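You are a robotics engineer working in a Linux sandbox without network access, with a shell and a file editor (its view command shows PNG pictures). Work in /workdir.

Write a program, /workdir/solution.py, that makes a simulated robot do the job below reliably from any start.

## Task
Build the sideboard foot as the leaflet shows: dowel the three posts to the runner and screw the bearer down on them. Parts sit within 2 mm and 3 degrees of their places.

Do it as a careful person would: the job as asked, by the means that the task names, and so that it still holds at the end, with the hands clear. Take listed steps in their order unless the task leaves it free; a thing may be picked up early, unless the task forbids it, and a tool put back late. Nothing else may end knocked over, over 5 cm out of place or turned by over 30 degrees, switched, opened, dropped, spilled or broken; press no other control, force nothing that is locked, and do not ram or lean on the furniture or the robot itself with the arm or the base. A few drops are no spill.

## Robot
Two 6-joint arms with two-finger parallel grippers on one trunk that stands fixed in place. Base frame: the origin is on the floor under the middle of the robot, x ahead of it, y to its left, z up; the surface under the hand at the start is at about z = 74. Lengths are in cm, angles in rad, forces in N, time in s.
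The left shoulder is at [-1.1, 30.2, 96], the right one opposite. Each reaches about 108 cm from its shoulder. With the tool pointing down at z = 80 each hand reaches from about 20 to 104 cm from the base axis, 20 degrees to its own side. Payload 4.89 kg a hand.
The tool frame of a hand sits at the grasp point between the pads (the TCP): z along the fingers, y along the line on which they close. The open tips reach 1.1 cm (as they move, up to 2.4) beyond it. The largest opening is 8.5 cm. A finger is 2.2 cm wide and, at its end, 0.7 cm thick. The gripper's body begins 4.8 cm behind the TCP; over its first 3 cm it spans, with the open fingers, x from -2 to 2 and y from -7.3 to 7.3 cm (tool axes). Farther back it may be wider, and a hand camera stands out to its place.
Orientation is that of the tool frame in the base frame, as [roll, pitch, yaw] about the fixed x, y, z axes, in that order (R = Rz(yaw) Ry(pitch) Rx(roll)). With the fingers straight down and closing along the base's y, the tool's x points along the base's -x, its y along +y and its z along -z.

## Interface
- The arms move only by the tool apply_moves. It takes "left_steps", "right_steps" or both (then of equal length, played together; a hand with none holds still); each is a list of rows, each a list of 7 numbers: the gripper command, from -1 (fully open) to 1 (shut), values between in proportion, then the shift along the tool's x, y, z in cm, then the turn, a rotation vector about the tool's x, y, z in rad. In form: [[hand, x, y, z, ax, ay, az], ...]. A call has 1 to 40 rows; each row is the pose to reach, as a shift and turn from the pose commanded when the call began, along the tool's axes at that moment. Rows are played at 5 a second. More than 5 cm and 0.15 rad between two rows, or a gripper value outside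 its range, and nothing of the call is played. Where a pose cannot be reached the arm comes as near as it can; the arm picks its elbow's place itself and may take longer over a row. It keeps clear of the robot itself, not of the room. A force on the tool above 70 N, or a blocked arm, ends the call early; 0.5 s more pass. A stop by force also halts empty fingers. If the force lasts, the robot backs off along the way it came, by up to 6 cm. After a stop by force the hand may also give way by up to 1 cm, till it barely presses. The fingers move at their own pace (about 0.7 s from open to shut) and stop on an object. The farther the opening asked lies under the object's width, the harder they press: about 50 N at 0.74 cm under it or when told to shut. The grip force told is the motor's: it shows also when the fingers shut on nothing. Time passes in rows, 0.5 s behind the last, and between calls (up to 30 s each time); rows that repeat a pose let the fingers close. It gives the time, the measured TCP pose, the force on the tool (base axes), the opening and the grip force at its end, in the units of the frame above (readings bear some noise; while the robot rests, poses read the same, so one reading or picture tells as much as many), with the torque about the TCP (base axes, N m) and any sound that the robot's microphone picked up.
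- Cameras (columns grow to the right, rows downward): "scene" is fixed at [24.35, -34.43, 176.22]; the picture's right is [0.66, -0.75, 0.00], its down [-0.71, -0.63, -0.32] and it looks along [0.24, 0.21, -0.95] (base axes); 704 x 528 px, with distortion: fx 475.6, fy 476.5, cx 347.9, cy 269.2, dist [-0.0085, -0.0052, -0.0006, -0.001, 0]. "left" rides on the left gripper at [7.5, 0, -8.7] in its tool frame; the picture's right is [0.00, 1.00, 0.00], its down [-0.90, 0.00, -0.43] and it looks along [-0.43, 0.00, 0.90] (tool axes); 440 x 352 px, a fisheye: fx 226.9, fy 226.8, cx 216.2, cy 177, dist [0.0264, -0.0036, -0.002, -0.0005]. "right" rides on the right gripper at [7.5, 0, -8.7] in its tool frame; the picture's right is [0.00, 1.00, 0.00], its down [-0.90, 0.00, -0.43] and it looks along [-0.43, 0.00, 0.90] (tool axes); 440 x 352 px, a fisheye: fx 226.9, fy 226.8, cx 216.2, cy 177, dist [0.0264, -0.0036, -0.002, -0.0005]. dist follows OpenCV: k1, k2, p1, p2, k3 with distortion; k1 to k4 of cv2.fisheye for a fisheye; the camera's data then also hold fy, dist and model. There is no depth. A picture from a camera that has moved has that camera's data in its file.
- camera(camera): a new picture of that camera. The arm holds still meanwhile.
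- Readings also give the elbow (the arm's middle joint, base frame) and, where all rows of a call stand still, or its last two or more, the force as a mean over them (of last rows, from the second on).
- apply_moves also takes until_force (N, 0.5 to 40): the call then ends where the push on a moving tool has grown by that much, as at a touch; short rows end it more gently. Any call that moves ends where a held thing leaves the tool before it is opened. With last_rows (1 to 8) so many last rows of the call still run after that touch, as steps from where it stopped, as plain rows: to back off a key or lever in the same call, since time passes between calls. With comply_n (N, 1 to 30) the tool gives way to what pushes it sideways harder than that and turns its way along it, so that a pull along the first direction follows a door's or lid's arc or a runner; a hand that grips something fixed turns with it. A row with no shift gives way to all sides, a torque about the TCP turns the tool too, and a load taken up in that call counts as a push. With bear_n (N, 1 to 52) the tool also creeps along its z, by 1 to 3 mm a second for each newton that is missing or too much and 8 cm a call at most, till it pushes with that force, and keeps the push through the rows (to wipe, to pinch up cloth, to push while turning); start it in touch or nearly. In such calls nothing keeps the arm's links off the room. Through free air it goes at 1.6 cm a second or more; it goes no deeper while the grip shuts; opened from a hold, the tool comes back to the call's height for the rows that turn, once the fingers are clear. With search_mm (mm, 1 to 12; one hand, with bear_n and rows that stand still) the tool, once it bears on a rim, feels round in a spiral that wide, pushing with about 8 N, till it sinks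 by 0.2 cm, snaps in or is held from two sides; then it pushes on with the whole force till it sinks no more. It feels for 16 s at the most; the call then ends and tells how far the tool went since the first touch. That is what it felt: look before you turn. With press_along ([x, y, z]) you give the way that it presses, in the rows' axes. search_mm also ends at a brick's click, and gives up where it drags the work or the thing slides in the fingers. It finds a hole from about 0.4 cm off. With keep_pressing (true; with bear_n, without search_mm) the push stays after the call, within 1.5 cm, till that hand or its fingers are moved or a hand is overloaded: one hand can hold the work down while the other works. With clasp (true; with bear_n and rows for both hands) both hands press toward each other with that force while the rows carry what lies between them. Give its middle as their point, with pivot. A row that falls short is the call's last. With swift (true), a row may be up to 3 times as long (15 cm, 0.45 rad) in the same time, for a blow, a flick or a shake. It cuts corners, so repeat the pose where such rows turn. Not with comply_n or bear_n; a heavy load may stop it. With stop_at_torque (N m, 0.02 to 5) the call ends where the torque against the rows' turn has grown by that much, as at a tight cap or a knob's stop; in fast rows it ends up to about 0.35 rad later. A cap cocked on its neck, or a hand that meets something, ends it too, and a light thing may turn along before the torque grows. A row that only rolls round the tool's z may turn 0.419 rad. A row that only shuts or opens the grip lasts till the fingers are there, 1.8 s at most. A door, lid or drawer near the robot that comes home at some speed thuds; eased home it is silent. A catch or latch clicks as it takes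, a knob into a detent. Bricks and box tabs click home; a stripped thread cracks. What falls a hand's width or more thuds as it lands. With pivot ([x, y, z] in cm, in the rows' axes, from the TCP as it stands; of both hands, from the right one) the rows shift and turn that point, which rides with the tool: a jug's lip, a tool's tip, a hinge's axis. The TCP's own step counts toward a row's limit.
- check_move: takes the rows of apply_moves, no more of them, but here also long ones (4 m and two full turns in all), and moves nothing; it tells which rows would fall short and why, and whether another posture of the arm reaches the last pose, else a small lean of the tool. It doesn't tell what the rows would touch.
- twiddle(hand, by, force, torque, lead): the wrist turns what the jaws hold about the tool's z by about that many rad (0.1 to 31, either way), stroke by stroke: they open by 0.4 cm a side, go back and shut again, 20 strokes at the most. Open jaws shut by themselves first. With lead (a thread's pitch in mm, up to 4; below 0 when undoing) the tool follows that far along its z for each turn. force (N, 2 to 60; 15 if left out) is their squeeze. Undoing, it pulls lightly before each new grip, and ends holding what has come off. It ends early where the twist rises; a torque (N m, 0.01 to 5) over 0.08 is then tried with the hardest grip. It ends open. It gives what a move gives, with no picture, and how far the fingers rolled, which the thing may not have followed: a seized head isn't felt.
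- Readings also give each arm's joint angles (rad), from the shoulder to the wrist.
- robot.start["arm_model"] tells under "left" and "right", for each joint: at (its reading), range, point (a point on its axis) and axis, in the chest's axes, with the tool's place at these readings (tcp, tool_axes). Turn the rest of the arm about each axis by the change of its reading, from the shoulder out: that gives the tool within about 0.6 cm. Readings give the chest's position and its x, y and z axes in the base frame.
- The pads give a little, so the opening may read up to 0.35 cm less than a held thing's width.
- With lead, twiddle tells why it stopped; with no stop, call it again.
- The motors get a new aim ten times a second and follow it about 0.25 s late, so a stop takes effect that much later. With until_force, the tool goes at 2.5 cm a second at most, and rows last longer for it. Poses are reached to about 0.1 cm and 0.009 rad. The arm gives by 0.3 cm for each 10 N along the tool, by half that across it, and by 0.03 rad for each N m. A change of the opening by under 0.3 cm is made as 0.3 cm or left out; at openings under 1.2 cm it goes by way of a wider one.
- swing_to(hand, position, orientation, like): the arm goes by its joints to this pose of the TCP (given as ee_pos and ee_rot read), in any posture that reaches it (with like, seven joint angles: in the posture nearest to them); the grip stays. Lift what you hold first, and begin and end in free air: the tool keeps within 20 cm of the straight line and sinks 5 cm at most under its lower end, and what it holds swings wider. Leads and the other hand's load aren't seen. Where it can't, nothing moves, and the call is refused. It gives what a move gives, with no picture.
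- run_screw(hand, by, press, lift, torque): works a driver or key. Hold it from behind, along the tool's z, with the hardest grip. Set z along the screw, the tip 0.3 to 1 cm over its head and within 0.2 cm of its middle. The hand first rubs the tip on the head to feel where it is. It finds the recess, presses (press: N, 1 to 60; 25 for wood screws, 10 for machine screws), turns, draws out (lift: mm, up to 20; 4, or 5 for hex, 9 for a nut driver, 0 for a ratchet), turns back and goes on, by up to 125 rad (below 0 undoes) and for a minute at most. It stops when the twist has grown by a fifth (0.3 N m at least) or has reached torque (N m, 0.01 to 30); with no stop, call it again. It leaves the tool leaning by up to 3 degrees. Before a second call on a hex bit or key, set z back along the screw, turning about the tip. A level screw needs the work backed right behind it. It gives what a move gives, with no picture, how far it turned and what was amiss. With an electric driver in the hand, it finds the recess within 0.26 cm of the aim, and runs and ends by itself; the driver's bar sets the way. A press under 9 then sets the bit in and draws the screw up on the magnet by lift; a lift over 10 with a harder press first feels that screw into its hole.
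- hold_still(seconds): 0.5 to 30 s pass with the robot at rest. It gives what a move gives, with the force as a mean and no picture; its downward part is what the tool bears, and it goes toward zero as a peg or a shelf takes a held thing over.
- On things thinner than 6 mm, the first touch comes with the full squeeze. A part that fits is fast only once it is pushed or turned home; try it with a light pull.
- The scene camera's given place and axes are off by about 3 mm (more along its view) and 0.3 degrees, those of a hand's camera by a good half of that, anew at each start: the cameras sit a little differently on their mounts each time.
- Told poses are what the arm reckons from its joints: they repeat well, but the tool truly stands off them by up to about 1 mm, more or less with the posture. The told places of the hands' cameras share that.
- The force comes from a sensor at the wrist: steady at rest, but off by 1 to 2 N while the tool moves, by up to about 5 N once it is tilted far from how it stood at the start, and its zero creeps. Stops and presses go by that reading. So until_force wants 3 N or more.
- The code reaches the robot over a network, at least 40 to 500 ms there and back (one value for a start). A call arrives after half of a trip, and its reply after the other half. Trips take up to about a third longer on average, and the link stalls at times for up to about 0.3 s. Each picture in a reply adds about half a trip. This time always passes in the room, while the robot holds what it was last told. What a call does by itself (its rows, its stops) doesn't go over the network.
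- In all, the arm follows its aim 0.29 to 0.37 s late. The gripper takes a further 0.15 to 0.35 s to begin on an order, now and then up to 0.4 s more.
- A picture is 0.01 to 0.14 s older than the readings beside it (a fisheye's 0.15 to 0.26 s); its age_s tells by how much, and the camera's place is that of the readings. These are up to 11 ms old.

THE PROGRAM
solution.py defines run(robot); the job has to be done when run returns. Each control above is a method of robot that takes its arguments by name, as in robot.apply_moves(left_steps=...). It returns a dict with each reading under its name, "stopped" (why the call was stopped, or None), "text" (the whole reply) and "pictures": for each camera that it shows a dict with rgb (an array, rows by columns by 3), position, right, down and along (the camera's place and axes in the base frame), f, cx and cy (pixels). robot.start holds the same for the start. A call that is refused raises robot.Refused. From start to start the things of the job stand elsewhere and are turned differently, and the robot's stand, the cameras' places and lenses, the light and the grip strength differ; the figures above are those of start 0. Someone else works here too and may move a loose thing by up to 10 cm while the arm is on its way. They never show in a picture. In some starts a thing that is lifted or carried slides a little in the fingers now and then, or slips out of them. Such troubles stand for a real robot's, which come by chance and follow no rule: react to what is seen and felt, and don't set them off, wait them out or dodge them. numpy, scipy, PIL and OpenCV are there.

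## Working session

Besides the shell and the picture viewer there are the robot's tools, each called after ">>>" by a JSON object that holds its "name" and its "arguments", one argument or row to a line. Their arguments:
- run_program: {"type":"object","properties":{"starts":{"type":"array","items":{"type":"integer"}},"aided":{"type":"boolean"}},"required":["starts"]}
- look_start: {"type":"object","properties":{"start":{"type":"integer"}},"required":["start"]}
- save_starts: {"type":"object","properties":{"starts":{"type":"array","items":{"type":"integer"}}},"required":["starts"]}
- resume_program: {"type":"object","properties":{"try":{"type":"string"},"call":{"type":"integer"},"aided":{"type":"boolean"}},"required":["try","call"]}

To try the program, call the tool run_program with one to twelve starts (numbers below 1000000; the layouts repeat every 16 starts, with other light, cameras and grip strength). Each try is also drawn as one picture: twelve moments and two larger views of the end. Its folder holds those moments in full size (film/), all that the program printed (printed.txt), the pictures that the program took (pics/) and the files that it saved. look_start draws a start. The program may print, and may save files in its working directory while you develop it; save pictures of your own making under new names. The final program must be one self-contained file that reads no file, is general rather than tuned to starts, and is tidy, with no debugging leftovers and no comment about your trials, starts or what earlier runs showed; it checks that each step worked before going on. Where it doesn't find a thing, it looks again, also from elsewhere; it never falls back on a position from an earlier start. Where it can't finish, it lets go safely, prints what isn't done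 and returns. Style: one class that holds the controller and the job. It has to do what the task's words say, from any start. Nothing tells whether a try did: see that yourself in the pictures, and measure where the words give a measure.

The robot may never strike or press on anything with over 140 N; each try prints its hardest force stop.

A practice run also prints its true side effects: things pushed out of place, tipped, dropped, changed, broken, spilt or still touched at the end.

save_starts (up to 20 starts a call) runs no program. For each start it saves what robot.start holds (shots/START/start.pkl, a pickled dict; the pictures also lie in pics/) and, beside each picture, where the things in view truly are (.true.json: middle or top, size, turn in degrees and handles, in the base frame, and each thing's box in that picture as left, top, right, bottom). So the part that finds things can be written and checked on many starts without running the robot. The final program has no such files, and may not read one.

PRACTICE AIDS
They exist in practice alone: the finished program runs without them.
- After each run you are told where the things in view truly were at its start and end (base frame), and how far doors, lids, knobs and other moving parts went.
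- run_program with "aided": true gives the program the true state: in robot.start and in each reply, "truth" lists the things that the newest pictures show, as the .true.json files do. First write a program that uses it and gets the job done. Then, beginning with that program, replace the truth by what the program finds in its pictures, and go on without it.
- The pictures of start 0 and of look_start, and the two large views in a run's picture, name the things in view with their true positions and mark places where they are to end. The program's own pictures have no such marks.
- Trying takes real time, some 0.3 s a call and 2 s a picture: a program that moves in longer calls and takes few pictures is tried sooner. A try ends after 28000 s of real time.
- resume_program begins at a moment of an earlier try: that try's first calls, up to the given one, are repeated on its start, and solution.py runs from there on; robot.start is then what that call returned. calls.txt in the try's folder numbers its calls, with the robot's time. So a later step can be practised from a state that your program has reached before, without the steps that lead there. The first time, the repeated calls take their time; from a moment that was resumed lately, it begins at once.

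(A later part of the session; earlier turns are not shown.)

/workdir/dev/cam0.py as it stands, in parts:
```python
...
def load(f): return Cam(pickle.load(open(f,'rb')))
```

View /workdir/pics/a.png

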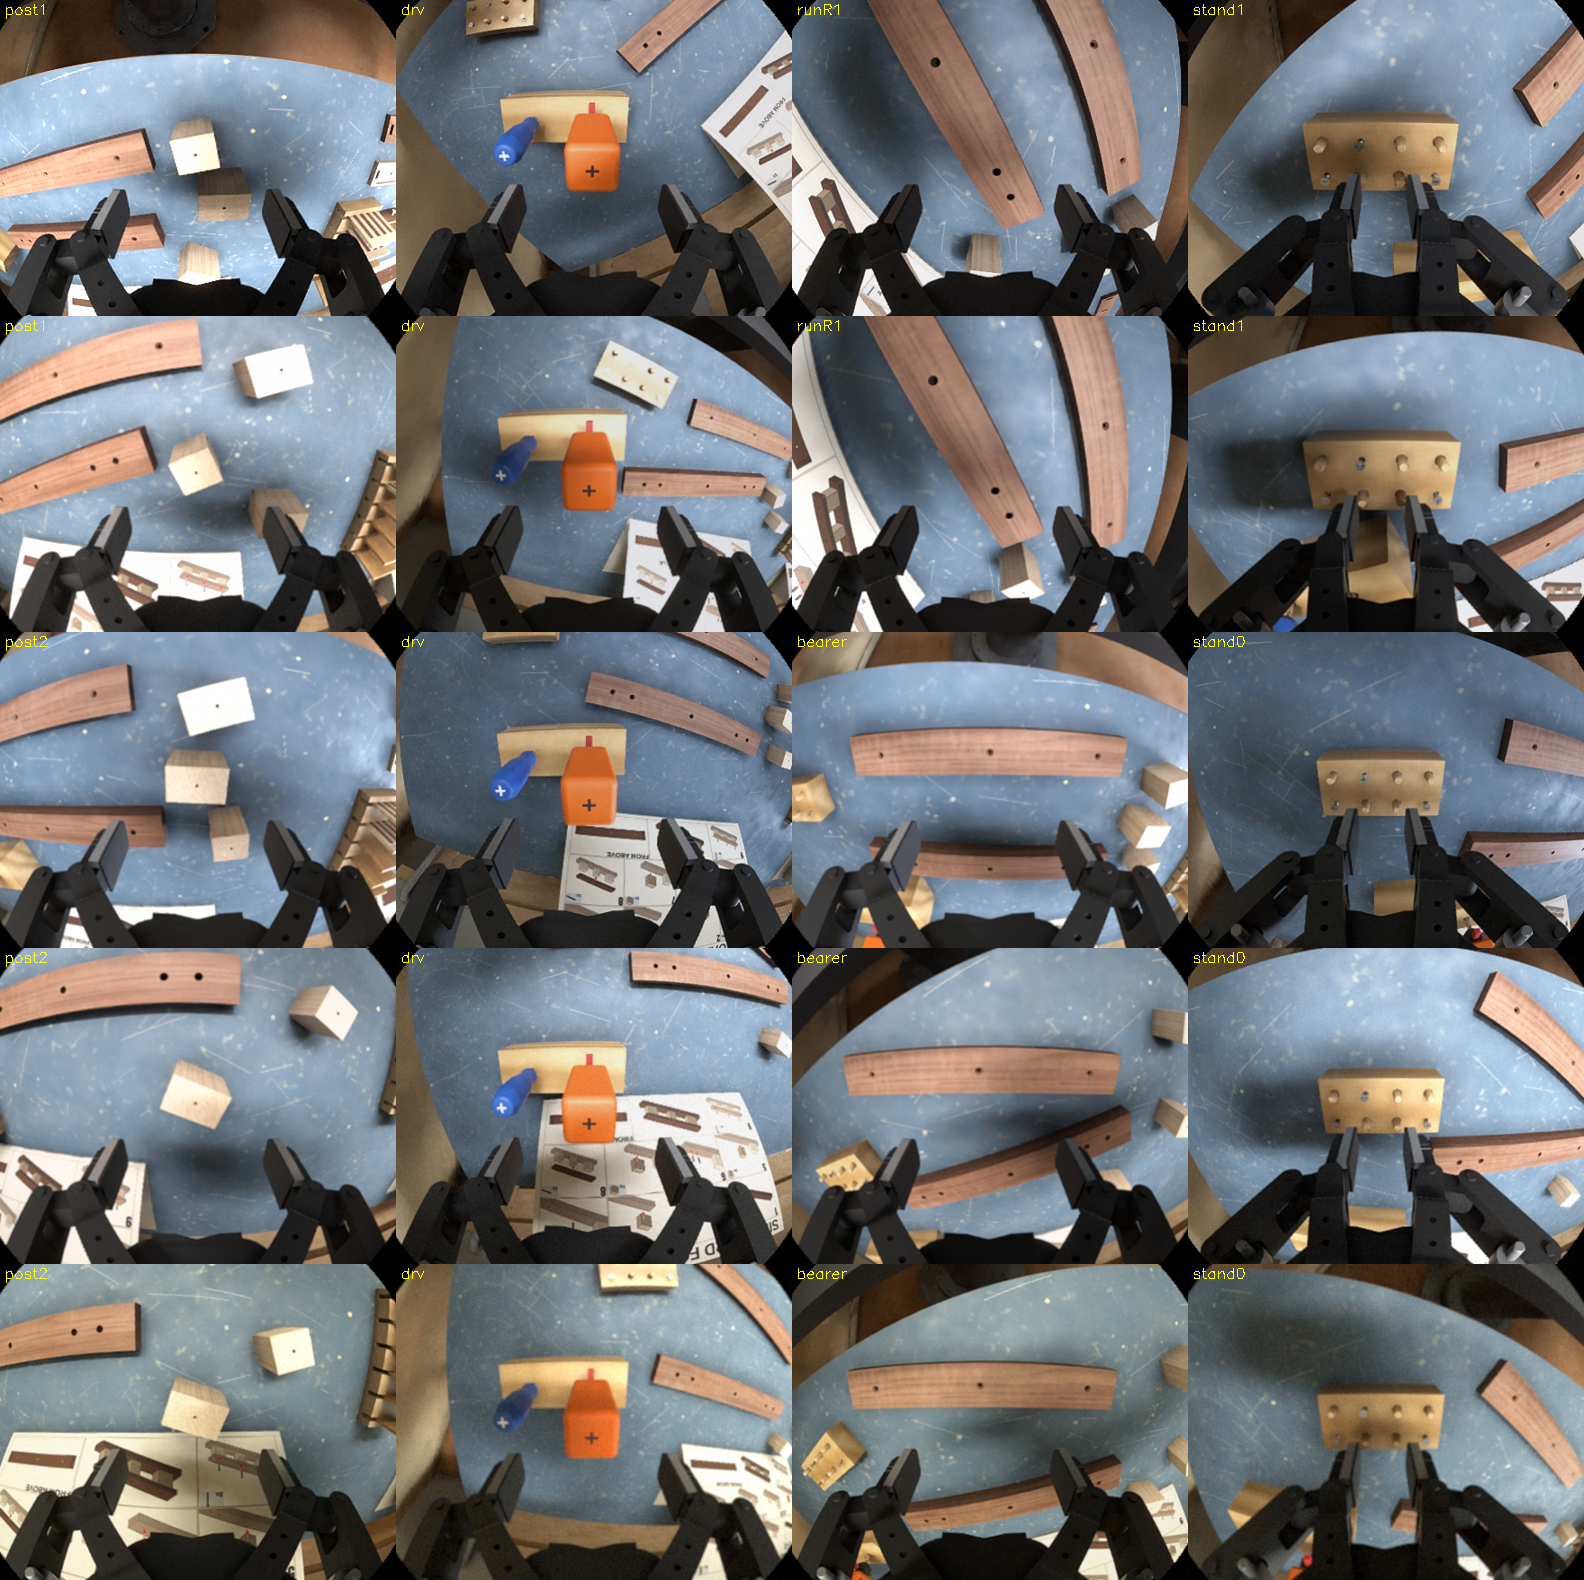

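```bash
cd /workdir; cat > dev/a_vision.py <<'E'
"""Builds the sideboard foot: dowels and posts on the runner, the bearer screwed down on them.

Lengths are in cm, angles in rad, forces in N. A pose is a 4 x 4 matrix in the base frame. A part's
frame has its origin in the middle of its box, x along its length and z up.
"""
from itertools import product
from types import SimpleNamespace as Record

import cv2
import numpy as np
from scipy import ndimage
from scipy.optimize import least_squares
from scipy.spatial.transform import Rotation

BENCH = 74.0
BENCH_TINT = np.array([0.79, 1.0, 1.21])
AREA = (16.0, 84.0, -66.0, 46.0)

RUNNER = Record(name='runner', size=(36.0, 5.0, 2.6), top=2.6, hue=(8, 30),
                marks=(-14.1, -10.9, 0.0, 10.9, 14.1), mark_radius=0.38)
BEARER = Record(name='bearer', size=(33.0, 5.0, 1.8), top=1.8, hue=(8, 30), marks=(), mark_radius=0.0)
WIDE = Record(name='wide post', size=(5.6, 3.6, 6.0), top=6.0, hue=None, marks=(0.0,), mark_radius=0.15)
NARROW = Record(name='narrow post', size=(4.0, 3.6, 6.0), top=6.0, hue=None, marks=(0.0,), mark_radius=0.15)
STAND = Record(name='stand', size=(12.0, 6.0, 3.9), top=3.9, hue=(30, 60), marks=(), mark_radius=0.0)


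# ---------------------------------------------------------------------------------------- geometry

def pose(position=(0, 0, 0), turn=(0, 0, 0)):
    """The pose with this position and rotation vector."""
    out = np.eye(4)
    out[:3, :3] = Rotation.from_rotvec(turn).as_matrix()
    out[:3, 3] = position
    return out


def upright(x, y, z, yaw):
    return pose((x, y, z), (0, 0, yaw))


def inverse(frame):
    return np.linalg.inv(frame)


def carry(frame, points):
    """Points given in a frame, in that frame's parent."""
    return np.asarray(points, float) @ frame[:3, :3].T + frame[:3, 3]


def turn_of(frame):
    return Rotation.from_matrix(frame[:3, :3]).as_rotvec()


def yaw_of(frame):
    return np.arctan2(frame[1, 0], frame[0, 0])


def wrap(angle, period=2 * np.pi):
    return (angle + period / 2) % period - period / 2


def corners(size):
    return np.array(list(product((-0.5, 0.5), repeat=3))) * size


def tip_reach(width):
    """How far the finger tips stand beyond the TCP at this opening."""
    return 2.4 - 5.7 * (1 - np.sqrt(1 - (width / 11.4 - 0.1) ** 2))


MOUNT = pose((7.5, 0, -8.7), (0, -0.4455, 0)) @ pose(turn=(0, 0, np.pi / 2))


# ---------------------------------------------------------------------------------------- pictures

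def project(view, points, frame=None):
    """Pixels of base-frame points in a fisheye view."""
    frame = view.frame if frame is None else frame
    local = (np.asarray(points, float) - frame[:3, 3]) @ frame[:3, :3]
    radius = np.hypot(local[..., 0], local[..., 1]) + 1e-9
    angle = np.minimum(np.arctan2(radius, local[..., 2]), 1.5)
    bent = angle * np.polyval([*view.dist[::-1], 1.0], angle ** 2)
    return local[..., :2] * (bent / radius)[..., None] * view.focal + view.centre


def cast(view, pixels, height):
    """Where the rays through these pixels meet the level plane at this height."""
    flat = (np.asarray(pixels, float) - view.centre) / view.focal
    bent = np.hypot(flat[..., 0], flat[..., 1]) + 1e-9
    angle = bent
    for _ in range(5):
        angle = bent / np.polyval([*view.dist[::-1], 1.0], angle ** 2)
    rays = np.concatenate([flat * (np.sin(angle) / bent)[..., None], np.cos(angle)[..., None]], -1)
    rays = rays @ view.frame[:3, :3].T
    return view.frame[:3, 3] + rays * ((height - view.frame[2, 3]) / rays[..., 2])[..., None]


def sample(image, pixels):
    """The image at these pixels, zero outside it."""
    grid = np.asarray(pixels, np.float32)
    rows = grid.reshape(-1, grid.shape[-2], 2)
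    out = cv2.remap(image, rows[..., 0], rows[..., 1], cv2.INTER_LINEAR, borderMode=cv2.BORDER_CONSTANT)
    return out.reshape(grid.shape[:-1] + image.shape[2:])


def cover(view, mask, points, grow=2):
    """Clears the mask where a convex body with these corners is seen."""
    points = np.asarray(points, float)
    share = np.linspace(0, 1, 5)[:, None, None, None]
    filled = (points[:, None] * share + points[None] * (1 - share)).reshape(-1, 3)
    outline = cv2.convexHull(np.round(project(view, filled)).astype(np.int32))
    cv2.fillConvexPoly(mask, outline, 0)
    cv2.polylines(mask, [outline], True, 0, 2 * grow + 1)


def finger_boxes(width):
    """The gripper's fingers and links as (low corner, high corner) in the tool frame, for +y."""
    half, tip = width / 2, tip_reach(width)
    return [((-1.15, half, tip - 4.0), (1.15, half + 0.8, tip)),
            ((-0.9, half, tip - 6.0), (0.9, half + 1.7, tip - 1.6)),
            ((-1.9, half * 0.8 + 0.2, tip - 7.5), (1.9, half + 3.6, tip - 4.6)),
            ((-1.9, 0.5 * half + 0.6, -9.0), (1.9, 7.5, tip - 6.0))]


def make_view(picture, width, mount_error):
    """A hand camera's picture with its corrected pose, colour maps and the mask of usable pixels."""
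    told = np.eye(4)
    left, _, right = np.linalg.svd(np.array([picture['right'], picture['down'], picture['along']], float).T)
    told[:3, :3], told[:3, 3] = left @ right, picture['position']
    view = Record(told=told, frame=told @ mount_error, tool=told @ inverse(MOUNT),
                  dist=np.array(picture['dist'], float), centre=np.array([picture['cx'], picture['cy']]),
                  focal=np.array([picture['f'], picture['fy']]))
    rgb = cv2.GaussianBlur(picture['rgb'].astype(np.float32), (0, 0), 0.7)
    rows, columns = np.indices(rgb.shape[:2])
    usable = ((np.hypot(columns - view.centre[0], rows - view.centre[1]) < 1.04 * view.focal[0])
              & (rows < view.centre[1] + 0.52 * view.focal[1])).astype(np.uint8)
    usable[:2] = usable[:, :2] = usable[:, -2:] = 0
    for (low, high), side in product(finger_boxes(width), (1, -1)):
        cover(view, usable, carry(view.tool, np.array(list(product(*zip(low, high)))) * (1, side, 1)))
    view.usable = usable.astype(np.float32)
    red, green, blue = rgb[usable > 0].T
    blueness = (blue - red) / (blue + red + 20)
    bench = np.median(rgb[usable > 0][blueness > 0.55 * np.percentile(blueness, 92)], axis=0)
    view.rgb = rgb * (BENCH_TINT * bench[1] / bench).astype(np.float32)
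    view.light = np.log(rgb.mean(axis=2) + 8)
    view.warmth = (view.rgb[..., 0] - view.rgb[..., 2]) / (view.rgb[..., 0] + view.rgb[..., 2] + 20)
    view.solid = np.clip((view.warmth + 0.13) / 0.12, 0, 1)
    return view


def hue_of(rgb):
    """Hue in degrees and saturation of colours in the last axis."""
    red, green, blue = np.moveaxis(np.asarray(rgb, float), -1, 0)
    high, low = np.max(rgb, axis=-1), np.min(rgb, axis=-1)
    return np.degrees(np.arctan2(np.sqrt(3) * (green - blue), 2 * red - green - blue)), (high - low) / (high + 1)


# ---------------------------------------------------------------------------------------- fitting

def box_edges(size, eye):
    """Points on the box edges seen from the eye (box frame): place, direction, on the outline or not."""
    size = np.asarray(size, float)
    points, directions, outline = [], [], []
    for axis in range(3):
        first, second = (axis + 1) % 3, (axis + 2) % 3
        for a, b in product((-1, 1), repeat=2):
            seen = [sign * eye[k] > size[k] / 2 for k, sign in ((first, a), (second, b))]
            if not any(seen):
                continue
            count = int(np.clip(size[axis] / 0.3, 4, 28))
            edge = np.zeros((count, 3))
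            edge[:, axis] = np.linspace(-1, 1, count) * (size[axis] / 2 - min(0.35, size[axis] / 5))
            edge[:, first], edge[:, second] = a * size[first] / 2, b * size[second] / 2
            points.append(edge)
            directions.append(np.tile(np.eye(3)[axis], (count, 1)))
            outline.append(np.full(count, not all(seen)))
    return np.concatenate(points), np.concatenate(directions), np.concatenate(outline)


def peak(scores):
    """Sub-sample index and height of the highest value in each row, and whether it is a true peak."""
    best = np.argmax(scores, axis=1)
    inner = np.clip(best, 1, scores.shape[1] - 2)
    before, at, after = (scores[np.arange(len(best)), inner + k] for k in (-1, 0, 1))
    shift = 0.5 * (before - after) / np.minimum(before - 2 * at + after, -1e-9)
    return inner + np.clip(shift, -0.5, 0.5), at, best == inner


def find_edges(view, usable, part, frame, reach):
    """Looks across the part's predicted edges, up to reach pixels away, for the real ones."""
    points, directions, outline = box_edges(part.size, carry(inverse(frame), view.frame[:3, 3]))
    pixels = project(view, carry(frame, points))
    along = project(view, carry(frame, points + 0.05 * directions)) - pixels
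    length = np.linalg.norm(along, axis=1, keepdims=True)
    along /= length + 1e-9
    normals = along[:, ::-1] * (1, -1)
    inward = project(view, carry(frame, points * 0.98)) - pixels
    normals *= np.where(np.sum(normals * inward, axis=1) > 0, -1, 1)[:, None]
    steps = np.arange(-reach - 1, reach + 1.1, 0.5)
    grid = (pixels[:, None] + steps[:, None] * normals[:, None])[None] + \
        np.array([-1.5, 0, 1.5])[:, None, None, None] * along[:, None]
    seen = (sample(usable, grid[1])[:, np.abs(steps) <= 3] > 0.99).all(axis=1) & (length[:, 0] > 0.08)
    free = sample(usable, grid[1])[:, 2:-2] > 0.99
    solid = sample(view.solid, grid).mean(axis=0)
    if reach > 3:
        seen &= outline
        scores = (solid[:, :-4] - solid[:, 4:]) * (1 - 0.4 * np.abs(steps[2:-2]) / reach)
        floor = 0.15
    else:
        colour = sample(view.rgb, grid).mean(axis=0)
        change = colour[:, 4:] - colour[:, :-4]
        change -= 0.6 * change.mean(axis=2, keepdims=True)
        scores = np.linalg.norm(change, axis=2) / (colour.mean(axis=(1, 2))[:, None] + 10)
        floor = 0.035
    index, height, true = peak(scores * free)
    offsets = steps[2] + 0.5 * index
    found = seen & true & (height > floor)
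    return Record(points=points[found], normals=normals[found], weights=np.clip(height / floor / 3, 0.3, 1)[found],
                  pixels=(pixels + offsets[:, None] * normals)[found], sought=int(seen.sum()))


def find_mark(view, usable, frame, place, radius, reach):
    """The pixel of a dark round hole near this place of the frame's top plane, and its darkness."""
    step = 0.03
    line = np.arange(-int((reach + 2.2 * radius) / step), int((reach + 2.2 * radius) / step) + 1) * step
    patch = np.stack([*np.meshgrid(line, line, indexing='ij'), np.zeros((len(line),) * 2)], -1) + place
    pixels = project(view, carry(frame, patch))
    middle = len(line) // 2
    near = slice(middle - int(1.4 * radius / step), middle + int(1.4 * radius / step) + 1)
    if sample(usable, pixels[near, near]).min() < 0.99:
        return None, 0.0
    light = sample(view.light, pixels)
    level = np.median(light)
    dark = np.clip(level - light, -0.2, 0.75) * (sample(usable, pixels) > 0.99)
    score = cv2.GaussianBlur(dark, (0, 0), 0.6 * radius / step) - cv2.GaussianBlur(dark, (0, 0), 1.4 * radius / step)
    window = np.hypot(*np.meshgrid(line, line)) <= reach
    row, column = np.unravel_index(np.argmax(np.where(window, score, -1)), score.shape)
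    if np.hypot(line[row], line[column]) > reach - 1.5 * step:
        return None, 0.0
    shift = [peak(np.array([cut]))[0][0] - 1 for cut in (score[row - 1:row + 2, column], score[row, column - 1:column + 2])]
    spot = np.add(place, (line[row] + step * shift[0], line[column] + step * shift[1], 0))
    return project(view, carry(frame, spot)), float(score[row, column])


def observe(view, usable, part, frame, reach, marks):
    """The edge points and holes of a part found in a view, as constraints along pixel directions."""
    seen = find_edges(view, usable, part, frame, reach)
    seen.edges, seen.marks = len(seen.points), []
    for x in marks if reach <= 4 else ():
        place = np.array([x, 0, part.size[2] / 2])
        pixel, darkness = find_mark(view, usable, frame, place, part.mark_radius, 0.45)
        if darkness > 0.33 * part.mark_radius:
            seen.marks.append(x)
            seen.points = np.vstack([seen.points, place, place])
            seen.normals = np.vstack([seen.normals, np.eye(2)])
            seen.pixels = np.vstack([seen.pixels, pixel, pixel])
            seen.weights = np.append(seen.weights, [16 * part.mark_radius] * 2)
    return seen


def misfit(view, seen, frame, camera=None):
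    return np.sum((project(view, carry(frame, seen.points), camera) - seen.pixels) * seen.normals, axis=1)


def soften(errors, scale):
    """Residuals whose squares sum to a Cauchy loss."""
    return np.sign(errors) * scale * np.sqrt(np.log1p((errors / scale) ** 2))


def masks_for(views, others):
    """Each view's usable pixels without those covered by the other (size, pose) boxes."""
    masks = []
    for view in views:
        mask = view.usable.copy()
        for size, frame in others:
            cover(view, mask, carry(frame, corners(size)))
        masks.append(mask)
    return masks


ON_BENCH = (3.0, 3.0, 0, 0, 0, 0.5)


def fit(views, part, start, slack=ON_BENCH, reaches=(10, 6, 4, 2.5, 2), others=(), marks=None):
    """Refines a part's pose. slack is the prior's spread along and about the part's axes; 0 is fixed.

    The result's quality is the share of the edge points in view that lie where the pose puts them.
    """
    free = np.flatnonzero(slack)
    masks = masks_for(views, others)

    def placed(values):
        change = np.zeros(6)
        change[free] = values
        return start @ pose(change[:3], change[3:])

    values = np.zeros(len(free))
    for reach in reaches:
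        seen = [observe(view, mask, part, placed(values), reach, part.marks if marks is None else marks)
                for view, mask in zip(views, masks)]

        def residuals(trial):
            frame = placed(trial)
            return np.concatenate([s.weights * soften(misfit(v, s, frame), max(0.7, reach / 4))
                                   for v, s in zip(views, seen)] + [trial / np.asarray(slack)[free]])

        values = least_squares(residuals, values, method='lm', max_nfev=40).x
    frame = placed(values)
    good = sum(np.sum(np.abs(misfit(v, s, frame)[:s.edges]) < 1.2) for v, s in zip(views, seen))
    sought = sum(s.sought for s in seen)
    return Record(part=part, frame=frame, quality=good / max(sought, 20), sought=sought,
                  marks={x for s in seen for x in s.marks})


def calibrate(views, start):
    """The camera's error on its mount, from views of the runner's holes with the hand turned differently."""
    values = np.zeros(9)
    spread = np.array([0.15, 0.15, 0.15, 0.004, 0.004, 0.004, 2, 2, 0.2])

    def unpack(trial):
        return pose(trial[:3], trial[3:6]), start @ upright(trial[6], trial[7], 0, trial[8])

    for reach in (6, 4, 3, 2):
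        error, frame = unpack(values)
        for view in views:
            view.frame = view.told @ error
        seen = [observe(view, view.usable, RUNNER, frame, reach, RUNNER.marks) for view in views]

        def residuals(trial):
            error, frame = unpack(trial)
            return np.concatenate([s.weights * soften(misfit(v, s, frame, v.told @ error), max(0.7, reach / 4))
                                   for v, s in zip(views, seen)] + [trial / spread])

        values = least_squares(residuals, values, method='lm', x_scale=spread).x
    error, frame = unpack(values)
    errors = np.concatenate([misfit(v, s, frame, v.told @ error)[s.edges:] for v, s in zip(views, seen)])
    return error, frame, errors


# ---------------------------------------------------------------------------------------- searching

def plan_grid(step, area=AREA):
    return np.stack(np.meshgrid(np.arange(area[0], area[1], step), np.arange(area[2], area[3], step),
                                indexing='ij'), -1)


def hull(views, grid, height):
    """How surely no view sees the bench through each point of a level grid, and how many views see it."""
    points = np.dstack([grid, np.full(grid.shape[:2], height)])
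    solid, count = np.ones(grid.shape[:2], np.float32), np.zeros(grid.shape[:2])
    for view in views:
        pixels = project(view, points)
        usable = sample(view.usable, pixels) > 0.99
        solid = np.where(usable, np.minimum(solid, sample(view.solid, pixels)), solid)
        count += usable
    return solid * (count > 0), count


def candidates(views, part, count, area=AREA):
    """Poses at which the views show an outline like that of the part's top, best first."""
    step, rim = 0.25, 0.75
    grid = plan_grid(step, area)
    solid = hull(views, grid, BENCH + part.top - 0.15)[0]
    length, width = part.size[:2]
    half = int((np.hypot(length, width) / 2 + rim) / step) + 2
    x, y = np.meshgrid(*[np.arange(-half, half + 1) * step] * 2, indexing='ij')
    best, yaws = np.zeros_like(solid), np.zeros_like(solid)
    for yaw in np.arange(-np.pi, 0, min(0.13, 0.9 / length)):
        along, across = np.abs(x * np.cos(yaw) + y * np.sin(yaw)), np.abs(y * np.cos(yaw) - x * np.sin(yaw))
        inside = (along < length / 2) & (across < width / 2)
        ends = ~inside & (along < length / 2 + rim) & (across < width / 2)
        sides = ~inside & (along < length / 2) & (across < width / 2 + rim)
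        core = (along < length / 2 - rim) & (across < width / 2)
        kernel = 0.7 * inside / inside.sum() + 0.3 * (inside & ~core) / (inside & ~core).sum() \
            - 0.3 * ends / ends.sum() - 0.5 * sides / sides.sum()
        score = cv2.filter2D(solid, -1, kernel.astype(np.float32), borderType=cv2.BORDER_CONSTANT)
        yaws[score > best] = yaw
        best = np.maximum(best, score)
    found = []
    while len(found) < count and best.max() > 0.42:
        cell = np.unravel_index(np.argmax(best), best.shape)
        found.append(upright(*grid[cell], BENCH + part.top - part.size[2] / 2, yaws[cell]))
        best[np.linalg.norm(grid - grid[cell], axis=2) < max(3.0, length / 5)] = 0
    return found


def top_colour(views, part, frame):
    """The median colour of a part's top over the views."""
    spots = np.array(list(product(np.linspace(-0.4, 0.4, 9), np.linspace(-0.35, 0.35, 5), [0.5]))) * part.size
    colours = [np.zeros((0, 3))]
    for view in views:
        pixels = project(view, carry(frame, spots))
        colours.append(sample(view.rgb, pixels)[sample(view.usable, pixels) > 0.99])
    colours = np.concatenate(colours)
    return np.median(colours, axis=0) if len(colours) else np.zeros(3)
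E
cat > dev/tlib.py <<'E'
import sys,pickle,json,glob,time,os
exec(open('/workdir/dev/a_vision.py').read())
np.set_printoptions(precision=3,suppress=True,linewidth=170)
def V(f,w=8.5,err=np.eye(4)): return make_view(pickle.load(open(f,'rb')),w,err)
def draw(view,items,sc=2):
    im=np.clip(view.rgb,0,255).astype(np.uint8)[...,::-1].copy(); im[view.usable==0]=im[view.usable==0]//2+np.array([60,0,60],np.uint8)
    im=cv2.resize(im,None,fx=sc,fy=sc,interpolation=cv2.INTER_CUBIC)
    for part,frame in items:
        p,_,_=box_edges(part.size,carry(inverse(frame),view.frame[:3,3]))
        for q in (project(view,carry(frame,p))+.5)*sc-.5: cv2.circle(im,tuple(np.round(q).astype(int)),1,(0,255,0),-1)
    return im
def sheet(ims,cols,out='/workdir/pics/a.png'):
    ims=list(ims)
    while len(ims)%cols: ims.append(ims[0]*0)
    cv2.imwrite(out,np.vstack([np.hstack(ims[i:i+cols]) for i in range(0,len(ims),cols)]))
DIRS=sorted(glob.glob('/workdir/runs/00[45]_start*'),key=lambda d:int(d.split('start')[1]))
def truths(d):
    T={}
    for f in glob.glob(d+'/*.truth'):
        for t in json.load(open(f)): T[(t['name'],round(t['centre'][0]),round(t['centre'][1]))]=t
    return list(T.values())
E
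cat > dev/t1.py <<'E'
exec(open('/workdir/dev/tlib.py').read())
for d in DIRS:
    vs=[V(f'{d}/{n}.pkl') for n in ('sL1','sL2','sR1','sR2')]; T=truths(d); t0=time.time(); out=[]
    for part,n in ((RUNNER,3),(BEARER,3),(STAND,3),(WIDE,5),(NARROW,5)):
        s=part.name[:4]+':'
        for c in candidates(vs,part,n):
            r=fit(vs,part,c,reaches=(5,4,2.5,2)); h,sa=hue_of(top_colour(vs,part,r.frame))
            near=min(T,key=lambda t:np.hypot(*(np.array(t['centre'][:2])-r.frame[:2,3])))
            e=np.hypot(*(np.array(near['centre'][:2])-r.frame[:2,3]))
            ok=part.name in near['name'] and e<1
            if ok or r.quality>0.45: s+=f" {'*' if ok else near['name'][:6]}q{r.quality:.2f},e{e:.1f},h{h:.0f},s{sa:.2f}"
        out.append(s)
    print(d[-3:],f'{time.time()-t0:.0f}s',' | '.join(out))
sheet([draw(V(DIRS[3]+'/sL1.pkl'),[],1),draw(V(DIRS[3]+'/stand1.pkl',3.0),[],1),draw(V('/workdir/runs/003_start5/d0e.pkl',.8),[],1),draw(V('/workdir/runs/002_start6/post3.pkl',5.6),[],1)],4)
E
python3 dev/t1.py
```

```text
t96 3s runn: *q0.94,e0.1,h19,s0.25 wide pq0.52,e14.0,h26,s0.31 | bear: *q0.66,e0.2,h19,s0.21 foot rq0.58,e1.4,h18,s0.25 wide pq0.51,e16.8,h27,s0.31 | stan: *q0.85,e0.4,h42,s0.33 woodenq0.47,e25.9,h40,s0.25 | wide: | narr:
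t97 3s runn: *q0.91,e0.2,h19,s0.29 | bear: *q0.62,e0.1,h17,s0.21 foot rq0.47,e1.8,h19,s0.28 woodenq0.46,e14.2,h33,s0.41 | stan: *q0.75,e0.4,h40,s0.27 | wide: wood sq0.48,e1.7,h36,s0.31 | narr:
t98 3s runn: *q0.75,e0.1,h20,s0.23 | bear: *q0.75,e0.1,h20,s0.19 foot rq0.61,e1.6,h20,s0.24 | stan: *q0.65,e0.2,h72,s0.13 | wide: stripeq0.59,e15.4,h18,s0.21 | narr: wide bq0.62,e11.2,h37,s0.37
t99 3s runn: *q0.92,e0.2,h18,s0.19 foot bq0.56,e1.9,h15,s0.16 | bear: *q0.81,e0.2,h15,s0.17 foot rq0.70,e1.8,h17,s0.18 wide pq0.52,e14.4,h28,s0.39 | stan: stripeq0.54,e2.6,h38,s0.36 | wide: | narr:
100 3s runn: *q0.82,e0.3,h20,s0.25 foot bq0.64,e1.7,h26,s0.16 | bear: *q0.97,e0.2,h18,s0.20 foot rq0.52,e1.1,h19,s0.24 | stan: *q0.95,e0.1,h40,s0.28 foot bq0.45,e10.2,h14,s0.11 | wide: stripeq0.54,e14.5,h17,s0.18 | narr:
101 3s runn: *q0.96,e0.3,h19,s0.23 | bear: *q0.83,e0.3,h20,s0.22 foot rq0.67,e1.3,h18,s0.23 woodenq0.48,e13.8,h33,s0.38 | stan: *q0.94,e0.2,h38,s0.27 | wide: stripeq0.47,e15.4,h12,s0.16 | narr:
102 3s runn: *q0.95,e0.3,h18,s0.22 foot bq0.58,e1.7,h12,s0.18 | bear: *q0.82,e0.2,h17,s0.22 foot rq0.61,e1.3,h18,s0.22 | stan: stripeq0.51,e2.3,h35,s0.32 *q0.94,e0.2,h41,s0.23 narrowq0.47,e2.7,h33,s0.39 | wide: *q0.89,e0.3,h114,s0.01 | narr: wide pq0.47,e0.8,h67,s0.02
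103 3s runn: *q0.89,e0.2,h19,s0.23 | bear: *q0.86,e0.2,h22,s0.17 foot rq0.67,e1.6,h19,s0.23 wide pq0.52,e16.8,h29,s0.35 | stan: wide bq0.51,e2.6,h36,s0.31 *q0.64,e0.1,h80,s0.14 wide bq0.45,e4.8,h35,s0.40 | wide: | narr:
104 3s runn: *q0.93,e0.2,h15,s0.22 foot bq0.48,e1.8,h13,s0.20 foot rq0.56,e9.5,h14,s0.19 | bear: *q0.81,e0.2,h19,s0.21 foot rq0.57,e1.5,h15,s0.22 | stan: stripeq0.48,e2.1,h35,s0.20 *q0.88,e0.2,h35,s0.30 | wide: | narr: *q0.98,e0.2,h168,s0.05
105 3s runn: *q0.90,e0.4,h17,s0.20 foot bq0.59,e1.6,h19,s0.18 foot rq0.59,e7.2,h15,s0.19 | bear: *q0.86,e0.3,h21,s0.18 foot rq0.66,e1.8,h17,s0.20 | stan: stripeq0.50,e2.4,h34,s0.21 *q0.91,e0.3,h50,s0.21 | wide: | narr:
106 3s runn: *q0.97,e0.2,h19,s0.24 | bear: *q0.75,e0.2,h19,s0.19 foot rq0.59,e1.4,h19,s0.23 | stan: stripeq0.54,e2.2,h36,s0.32 | wide: | narr:
108 3s runn: *q0.55,e0.1,h20,s0.24 | bear: *q0.64,e0.4,h22,s0.19 foot rq0.52,e1.5,h21,s0.27 | stan: *q0.83,e0.2,h38,s0.29 woodenq0.46,e19.9,h39,s0.31 | wide: woodenq0.46,e1.7,h40,s0.26 woodenq0.49,e18.0,h40,s0.30 | narr: stripeq0.49,e25.0,h32,s0.33
109 3s runn: *q0.69,e0.4,h18,s0.27 woodenq0.48,e8.2,h34,s0.30 | bear: *q0.71,e0.2,h19,s0.25 foot rq0.54,e1.7,h19,s0.27 woodenq0.58,e9.1,h39,s0.30 | stan: *q0.88,e0.3,h49,s0.16 | wide: cross q0.52,e3.7,h46,s0.26 woodenq0.47,e1.9,h47,s0.24 | narr: cross q0.56,e4.5,h46,s0.26
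111 3s runn: *q0.83,e0.2,h20,s0.25 | bear: *q0.77,e0.2,h18,s0.19 foot rq0.66,e1.2,h20,s0.26 wide pq0.47,e18.3,h30,s0.37 | stan: *q0.77,e0.0,h45,s0.23 stripeq0.49,e2.9,h32,s0.32 | wide: | narr:
```

View /workdir/pics/a.png

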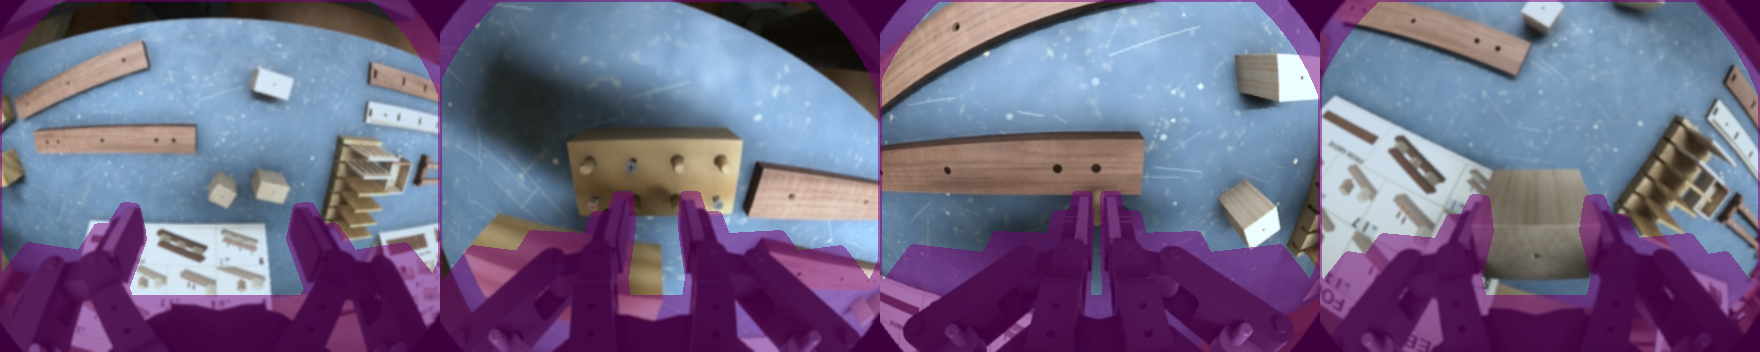

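```bash
cd /workdir; cat > dev/t2.py <<'E'
exec(open('/workdir/dev/tlib.py').read())
ims=[]
for d in [DIRS[i] for i in (0,3,4,8,10,13)]:
    vs=[V(f'{d}/{n}.pkl') for n in ('sL1','sL2','sR1','sR2')]
    for v in vs[:3]:
        ims.append(cv2.resize(cv2.applyColorMap(np.clip((v.warmth+.3)/.6*255,0,255).astype(np.uint8),cv2.COLORMAP_TURBO),(330,264)))
    h=hull(vs,plan_grid(.25),79.85)[0]
    ims.append(cv2.resize(np.dstack([h*255]*3).astype(np.uint8),(330,264)))
sheet(ims,4)
for d in DIRS:
    s=d[-3:]
    for n in ('sL1','sL2','sR1','post0','drv','stand0'):
        p=pickle.load(open(f'{d}/{n}.pkl','rb')); v=V(f'{d}/{n}.pkl'); rgb=p['rgb'].astype(float)[v.usable>0]
        w=(rgb[:,0]-rgb[:,2])/(rgb[:,0]+rgb[:,2]+20); b=-w; m=b>0.55*np.percentile(b,92)
        s+=f' {np.median(w[m]):.2f}({m.mean():.2f})'
    print(s)
E
python3 dev/t2.py
```

```text
t96 -0.15(0.50) -0.15(0.64) -0.16(0.45) -0.16(0.54) -0.16(0.58) -0.16(0.60)
t97 -0.11(0.55) -0.11(0.59) -0.11(0.49) -0.11(0.65) -0.10(0.55) -0.11(0.39)
t98 -0.13(0.53) -0.13(0.56) -0.13(0.52) -0.13(0.70) -0.13(0.59) -0.13(0.50)
t99 -0.14(0.58) -0.14(0.56) -0.13(0.58) -0.15(0.65) -0.13(0.58) -0.13(0.53)
100 -0.08(0.57) -0.08(0.56) -0.10(0.58) -0.08(0.68) -0.10(0.52) -0.10(0.61)
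101 -0.11(0.56) -0.11(0.63) -0.09(0.47) -0.11(0.70) -0.09(0.51) -0.09(0.37)
102 -0.16(0.59) -0.15(0.59) -0.11(0.58) -0.16(0.60) -0.10(0.61) -0.11(0.54)
103 -0.11(0.55) -0.11(0.49) -0.14(0.54) -0.11(0.61) -0.14(0.57) -0.14(0.47)
104 -0.14(0.59) -0.14(0.58) -0.17(0.60) -0.15(0.59) -0.16(0.64) -0.17(0.71)
105 -0.18(0.57) -0.18(0.53) -0.15(0.58) -0.18(0.68) -0.15(0.62) -0.16(0.61)
106 -0.10(0.60) -0.10(0.58) -0.12(0.59) -0.10(0.71) -0.13(0.53) -0.12(0.67)
108 -0.10(0.45) -0.10(0.54) -0.11(0.45) -0.10(0.66) -0.11(0.57) -0.10(0.51)
109 -0.17(0.59) -0.17(0.61) -0.15(0.49) -0.17(0.68) -0.14(0.56) -0.15(0.39)
111 -0.07(0.51) -0.07(0.48) -0.09(0.52) -0.07(0.64) -0.09(0.55) -0.09(0.47)
```

View /workdir/pics/a.png

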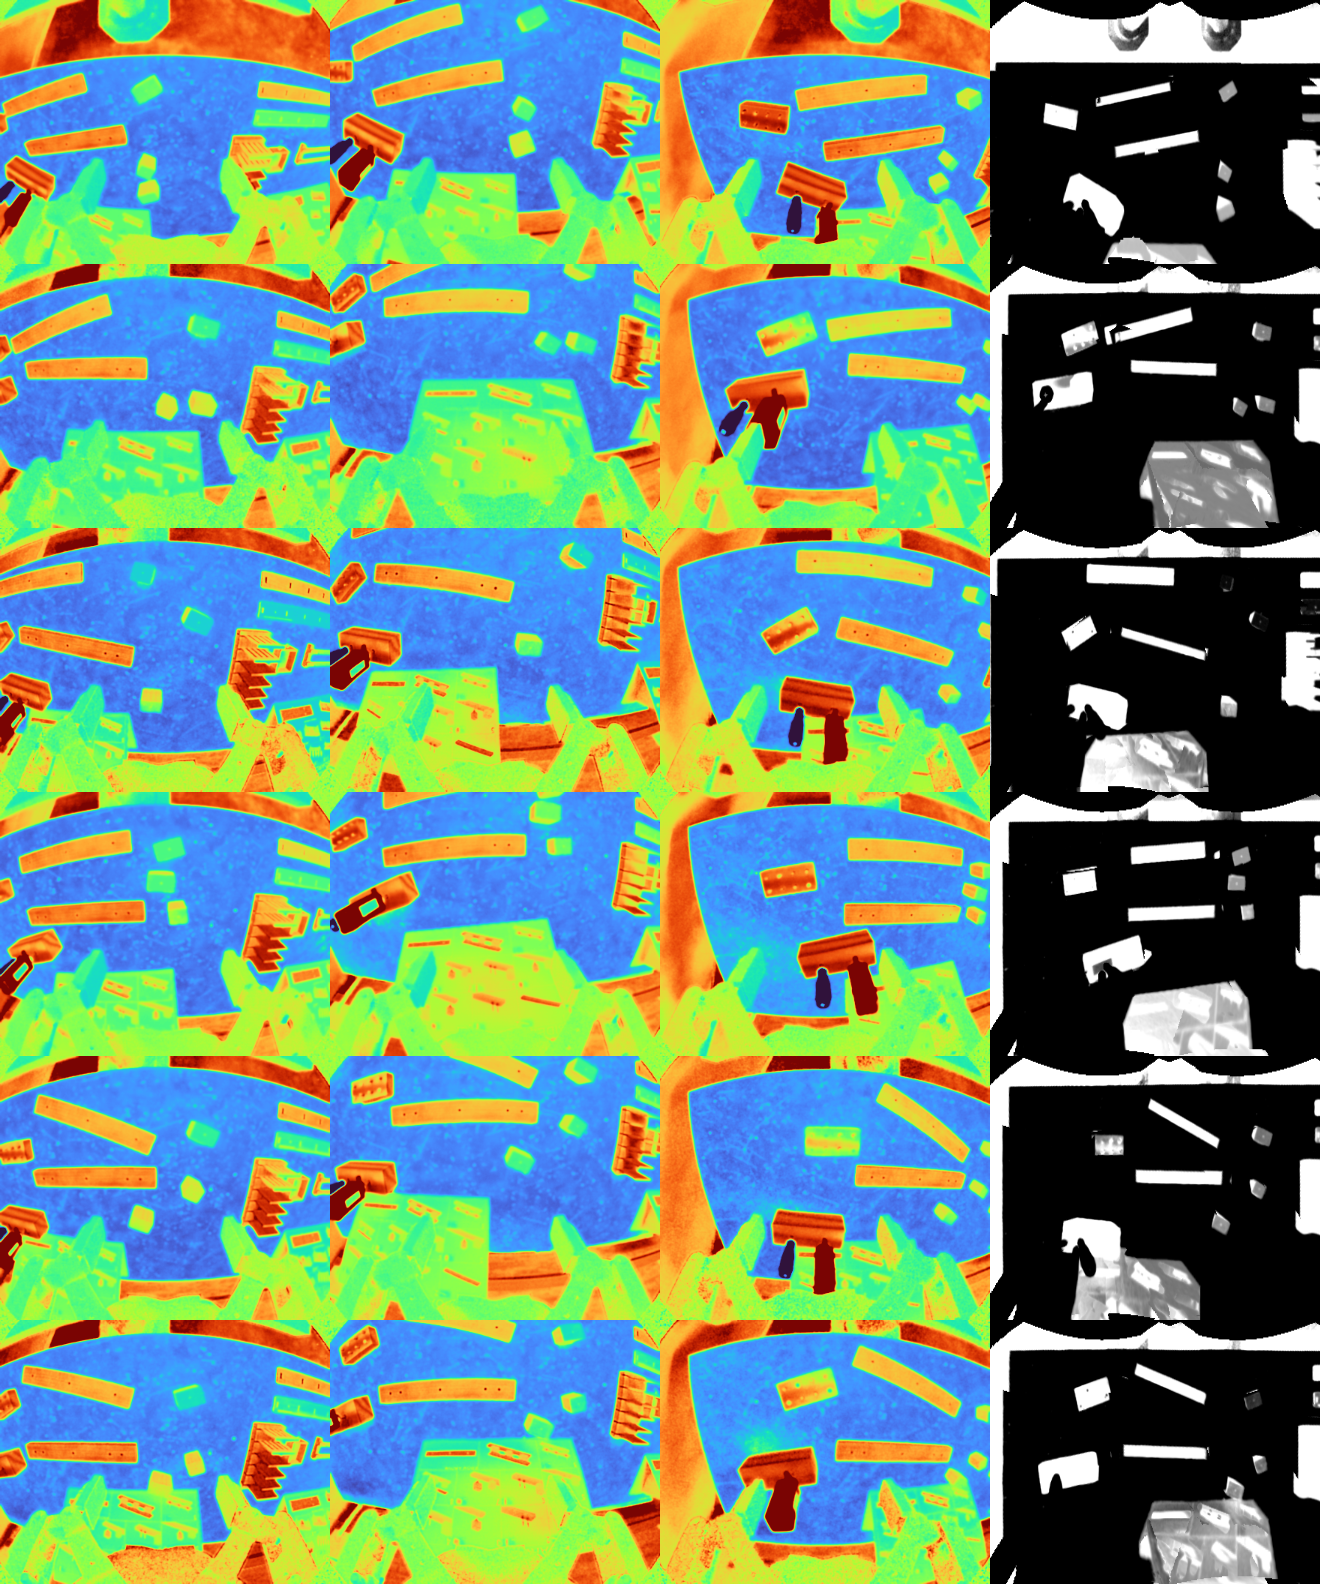

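```bash
cd /workdir; python3 - <<'E'
s=open('dev/a_vision.py').read()
s=s.replace("BENCH_TINT = np.array([0.79, 1.0, 1.21])","BENCH_TINT = np.array([0.84, 1.0, 1.12])")
s=s.replace("""    view.solid = np.clip((view.warmth + 0.13) / 0.12, 0, 1)
""","""    glare = np.clip((rgb.min(axis=2) - 215) / 25, 0, 1)
    view.solid = np.maximum(np.clip((view.warmth + 0.105) / 0.06, 0, 1), glare)
    view.pale = view.solid * np.clip((0.17 - view.warmth) / 0.05, 0, 1)
""")
s=s.replace("def hull(views, grid, height):","def hull(views, grid, height, layer='solid'):").replace("sample(view.solid, pixels)), solid)","sample(getattr(view, layer), pixels)), solid)")
s=s.replace("solid = hull(views, grid, BENCH + part.top - 0.15)[0]","solid = hull(views, grid, BENCH + part.top - 0.15, 'solid' if part.hue else 'pale')[0]")
s=s.replace("- 0.3 * ends / ends.sum() - 0.5 * sides / sides.sum()","- 0.4 * ends / ends.sum() - 0.5 * sides / sides.sum()")
open('dev/a_vision.py','w').write(s)
E
sed -i 's/(STAND,3),(WIDE,5),(NARROW,5)/(STAND,5),(WIDE,7),(NARROW,7)/; s/r.quality>0.45/r.quality>0.55/; s/,s{sa:.2f}//' dev/t1.py; python3 dev/t1.py
```

```text
t96 3s runn: *q0.92,e0.1,h22 | bear: *q0.73,e0.2,h23 foot rq0.69,e2.2,h21 | stan: | wide: *q0.90,e0.1,h45 narrowq0.57,e0.8,h47 *q0.93,e0.1,h41 | narr: *q0.74,e0.0,h43
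t97 3s runn: *q0.85,e0.2,h22 | bear: *q0.63,e0.1,h22 | stan: *q0.75,e0.4,h36 | wide: *q0.93,e0.1,h55 *q0.88,e0.1,h39 | narr: *q0.85,e0.1,h-174 wide pq0.62,e0.9,h57
t98 3s runn: *q0.75,e0.1,h23 | bear: *q0.74,e0.1,h24 foot rq0.61,e1.4,h23 | stan: *q0.65,e0.2,h52 | wide: *q0.79,e0.1,h143 *q0.92,e0.2,h86 narrowq0.65,e0.8,h173 | narr: *q0.81,e0.1,h158 wide pq0.62,e0.8,h115 wide pq0.64,e1.0,h72
t99 3s runn: *q0.91,e0.2,h22 | bear: *q0.78,e0.2,h21 | stan: | wide: *q0.93,e0.3,h59 narrowq0.64,e1.1,h44 *q0.72,e0.3,h140 | narr: *q0.90,e0.3,h46 wide pq0.68,e0.4,h56
100 3s runn: *q0.80,e0.3,h23 foot bq0.74,e1.5,h21 | bear: *q0.99,e0.2,h21 | stan: | wide: *q0.95,e0.3,h93 *q0.91,e0.5,h-162 narrowq0.69,e0.5,h-171 | narr: *q0.87,e0.3,h-170 wide pq0.60,e0.7,h92
101 3s runn: *q0.96,e0.3,h22 | bear: *q0.84,e0.3,h23 foot rq0.64,e1.3,h21 | stan: | wide: *q0.97,e0.3,h130 *q0.95,e0.4,h77 | narr: *q0.88,e0.4,h52 wide pq0.64,e1.2,h123
102 3s runn: *q0.94,e0.3,h21 | bear: *q0.78,e0.2,h21 foot rq0.62,e1.4,h21 | stan: | wide: narrowq0.79,e0.7,h100 *q0.89,e0.3,h39 | narr: *q0.96,e0.3,h41 wide pq0.62,e1.1,h40
103 3s runn: *q0.89,e0.2,h22 | bear: *q0.86,e0.2,h25 | stan: | wide: *q0.93,e0.4,h74 *q0.84,e0.4,h-171 narrowq0.58,e0.9,h139 | narr: *q0.95,e0.3,h-172 wide pq0.59,e1.0,h70 wide pq0.57,e1.3,h71
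104 3s runn: *q0.93,e0.2,h20 | bear: *q0.81,e0.2,h22 | stan: | wide: *q0.94,e0.2,h55 *q0.94,e0.3,h83 narrowq0.62,e0.8,h49 | narr: *q0.98,e0.2,h56 wide pq0.64,e1.0,h80 tool bq0.63,e24.0,h45
105 3s runn: *q0.86,e0.4,h21 | bear: *q0.84,e0.3,h25 | stan: | wide: *q0.92,e0.2,h54 *q0.89,e0.2,h40 narrowq0.74,e0.5,h54 | narr: *q0.98,e0.3,h55 wide pq0.63,e1.2,h39
106 3s runn: *q0.96,e0.2,h22 | bear: *q0.76,e0.2,h23 | stan: | wide: narrowq0.60,e1.0,h48 *q0.92,e0.2,h47 *q0.93,e0.3,h97 | narr: *q0.64,e0.4,h42 wide pq0.62,e1.2,h114
108 3s runn: *q0.61,e0.3,h22 | bear: *q0.62,e0.4,h25 | stan: | wide: *q0.65,e0.6,h-153 *q0.80,e0.5,h111 | narr: *q0.78,e0.5,h58
109 3s runn: *q0.71,e0.4,h21 | bear: *q0.72,e0.4,h22 foot rq0.56,e1.7,h21 | stan: | wide: *q0.65,e0.1,h59 *q0.71,e0.2,h36 | narr: *q0.62,e0.1,h27 wide pq0.60,e0.9,h53 wide pq0.56,e0.8,h38
111 3s runn: *q0.83,e0.2,h23 | bear: *q0.79,e0.2,h22 | stan: | wide: *q0.77,e0.3,h-151 | narr: *q0.91,e0.4,h38 wide pq0.73,e1.0,h-148
```

```bash
cd /workdir; cat > dev/t2.py <<'E'
exec(open('/workdir/dev/tlib.py').read())
ims=[]
for d in [DIRS[i] for i in (0,3,4,8,6,13)]:
    vs=[V(f'{d}/{n}.pkl') for n in ('sL1','sL2','sR1','sR2')]
    for z,l,part in ((77.75,'solid',STAND),(79.85,'pale',WIDE)):
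        h=hull(vs,plan_grid(.25),z,l)[0]; im=np.dstack([h*255]*3).astype(np.uint8)
        for k,c in enumerate(candidates(vs,part,5)): cv2.putText(im,str(k),(int((c[1,3]-AREA[2])*4),int((c[0,3]-AREA[0])*4)),0,.5,(0,0,255),2)
        ims.append(im)
sheet(ims,4)
E
python3 dev/t2.py
```

```text
(no output)
```

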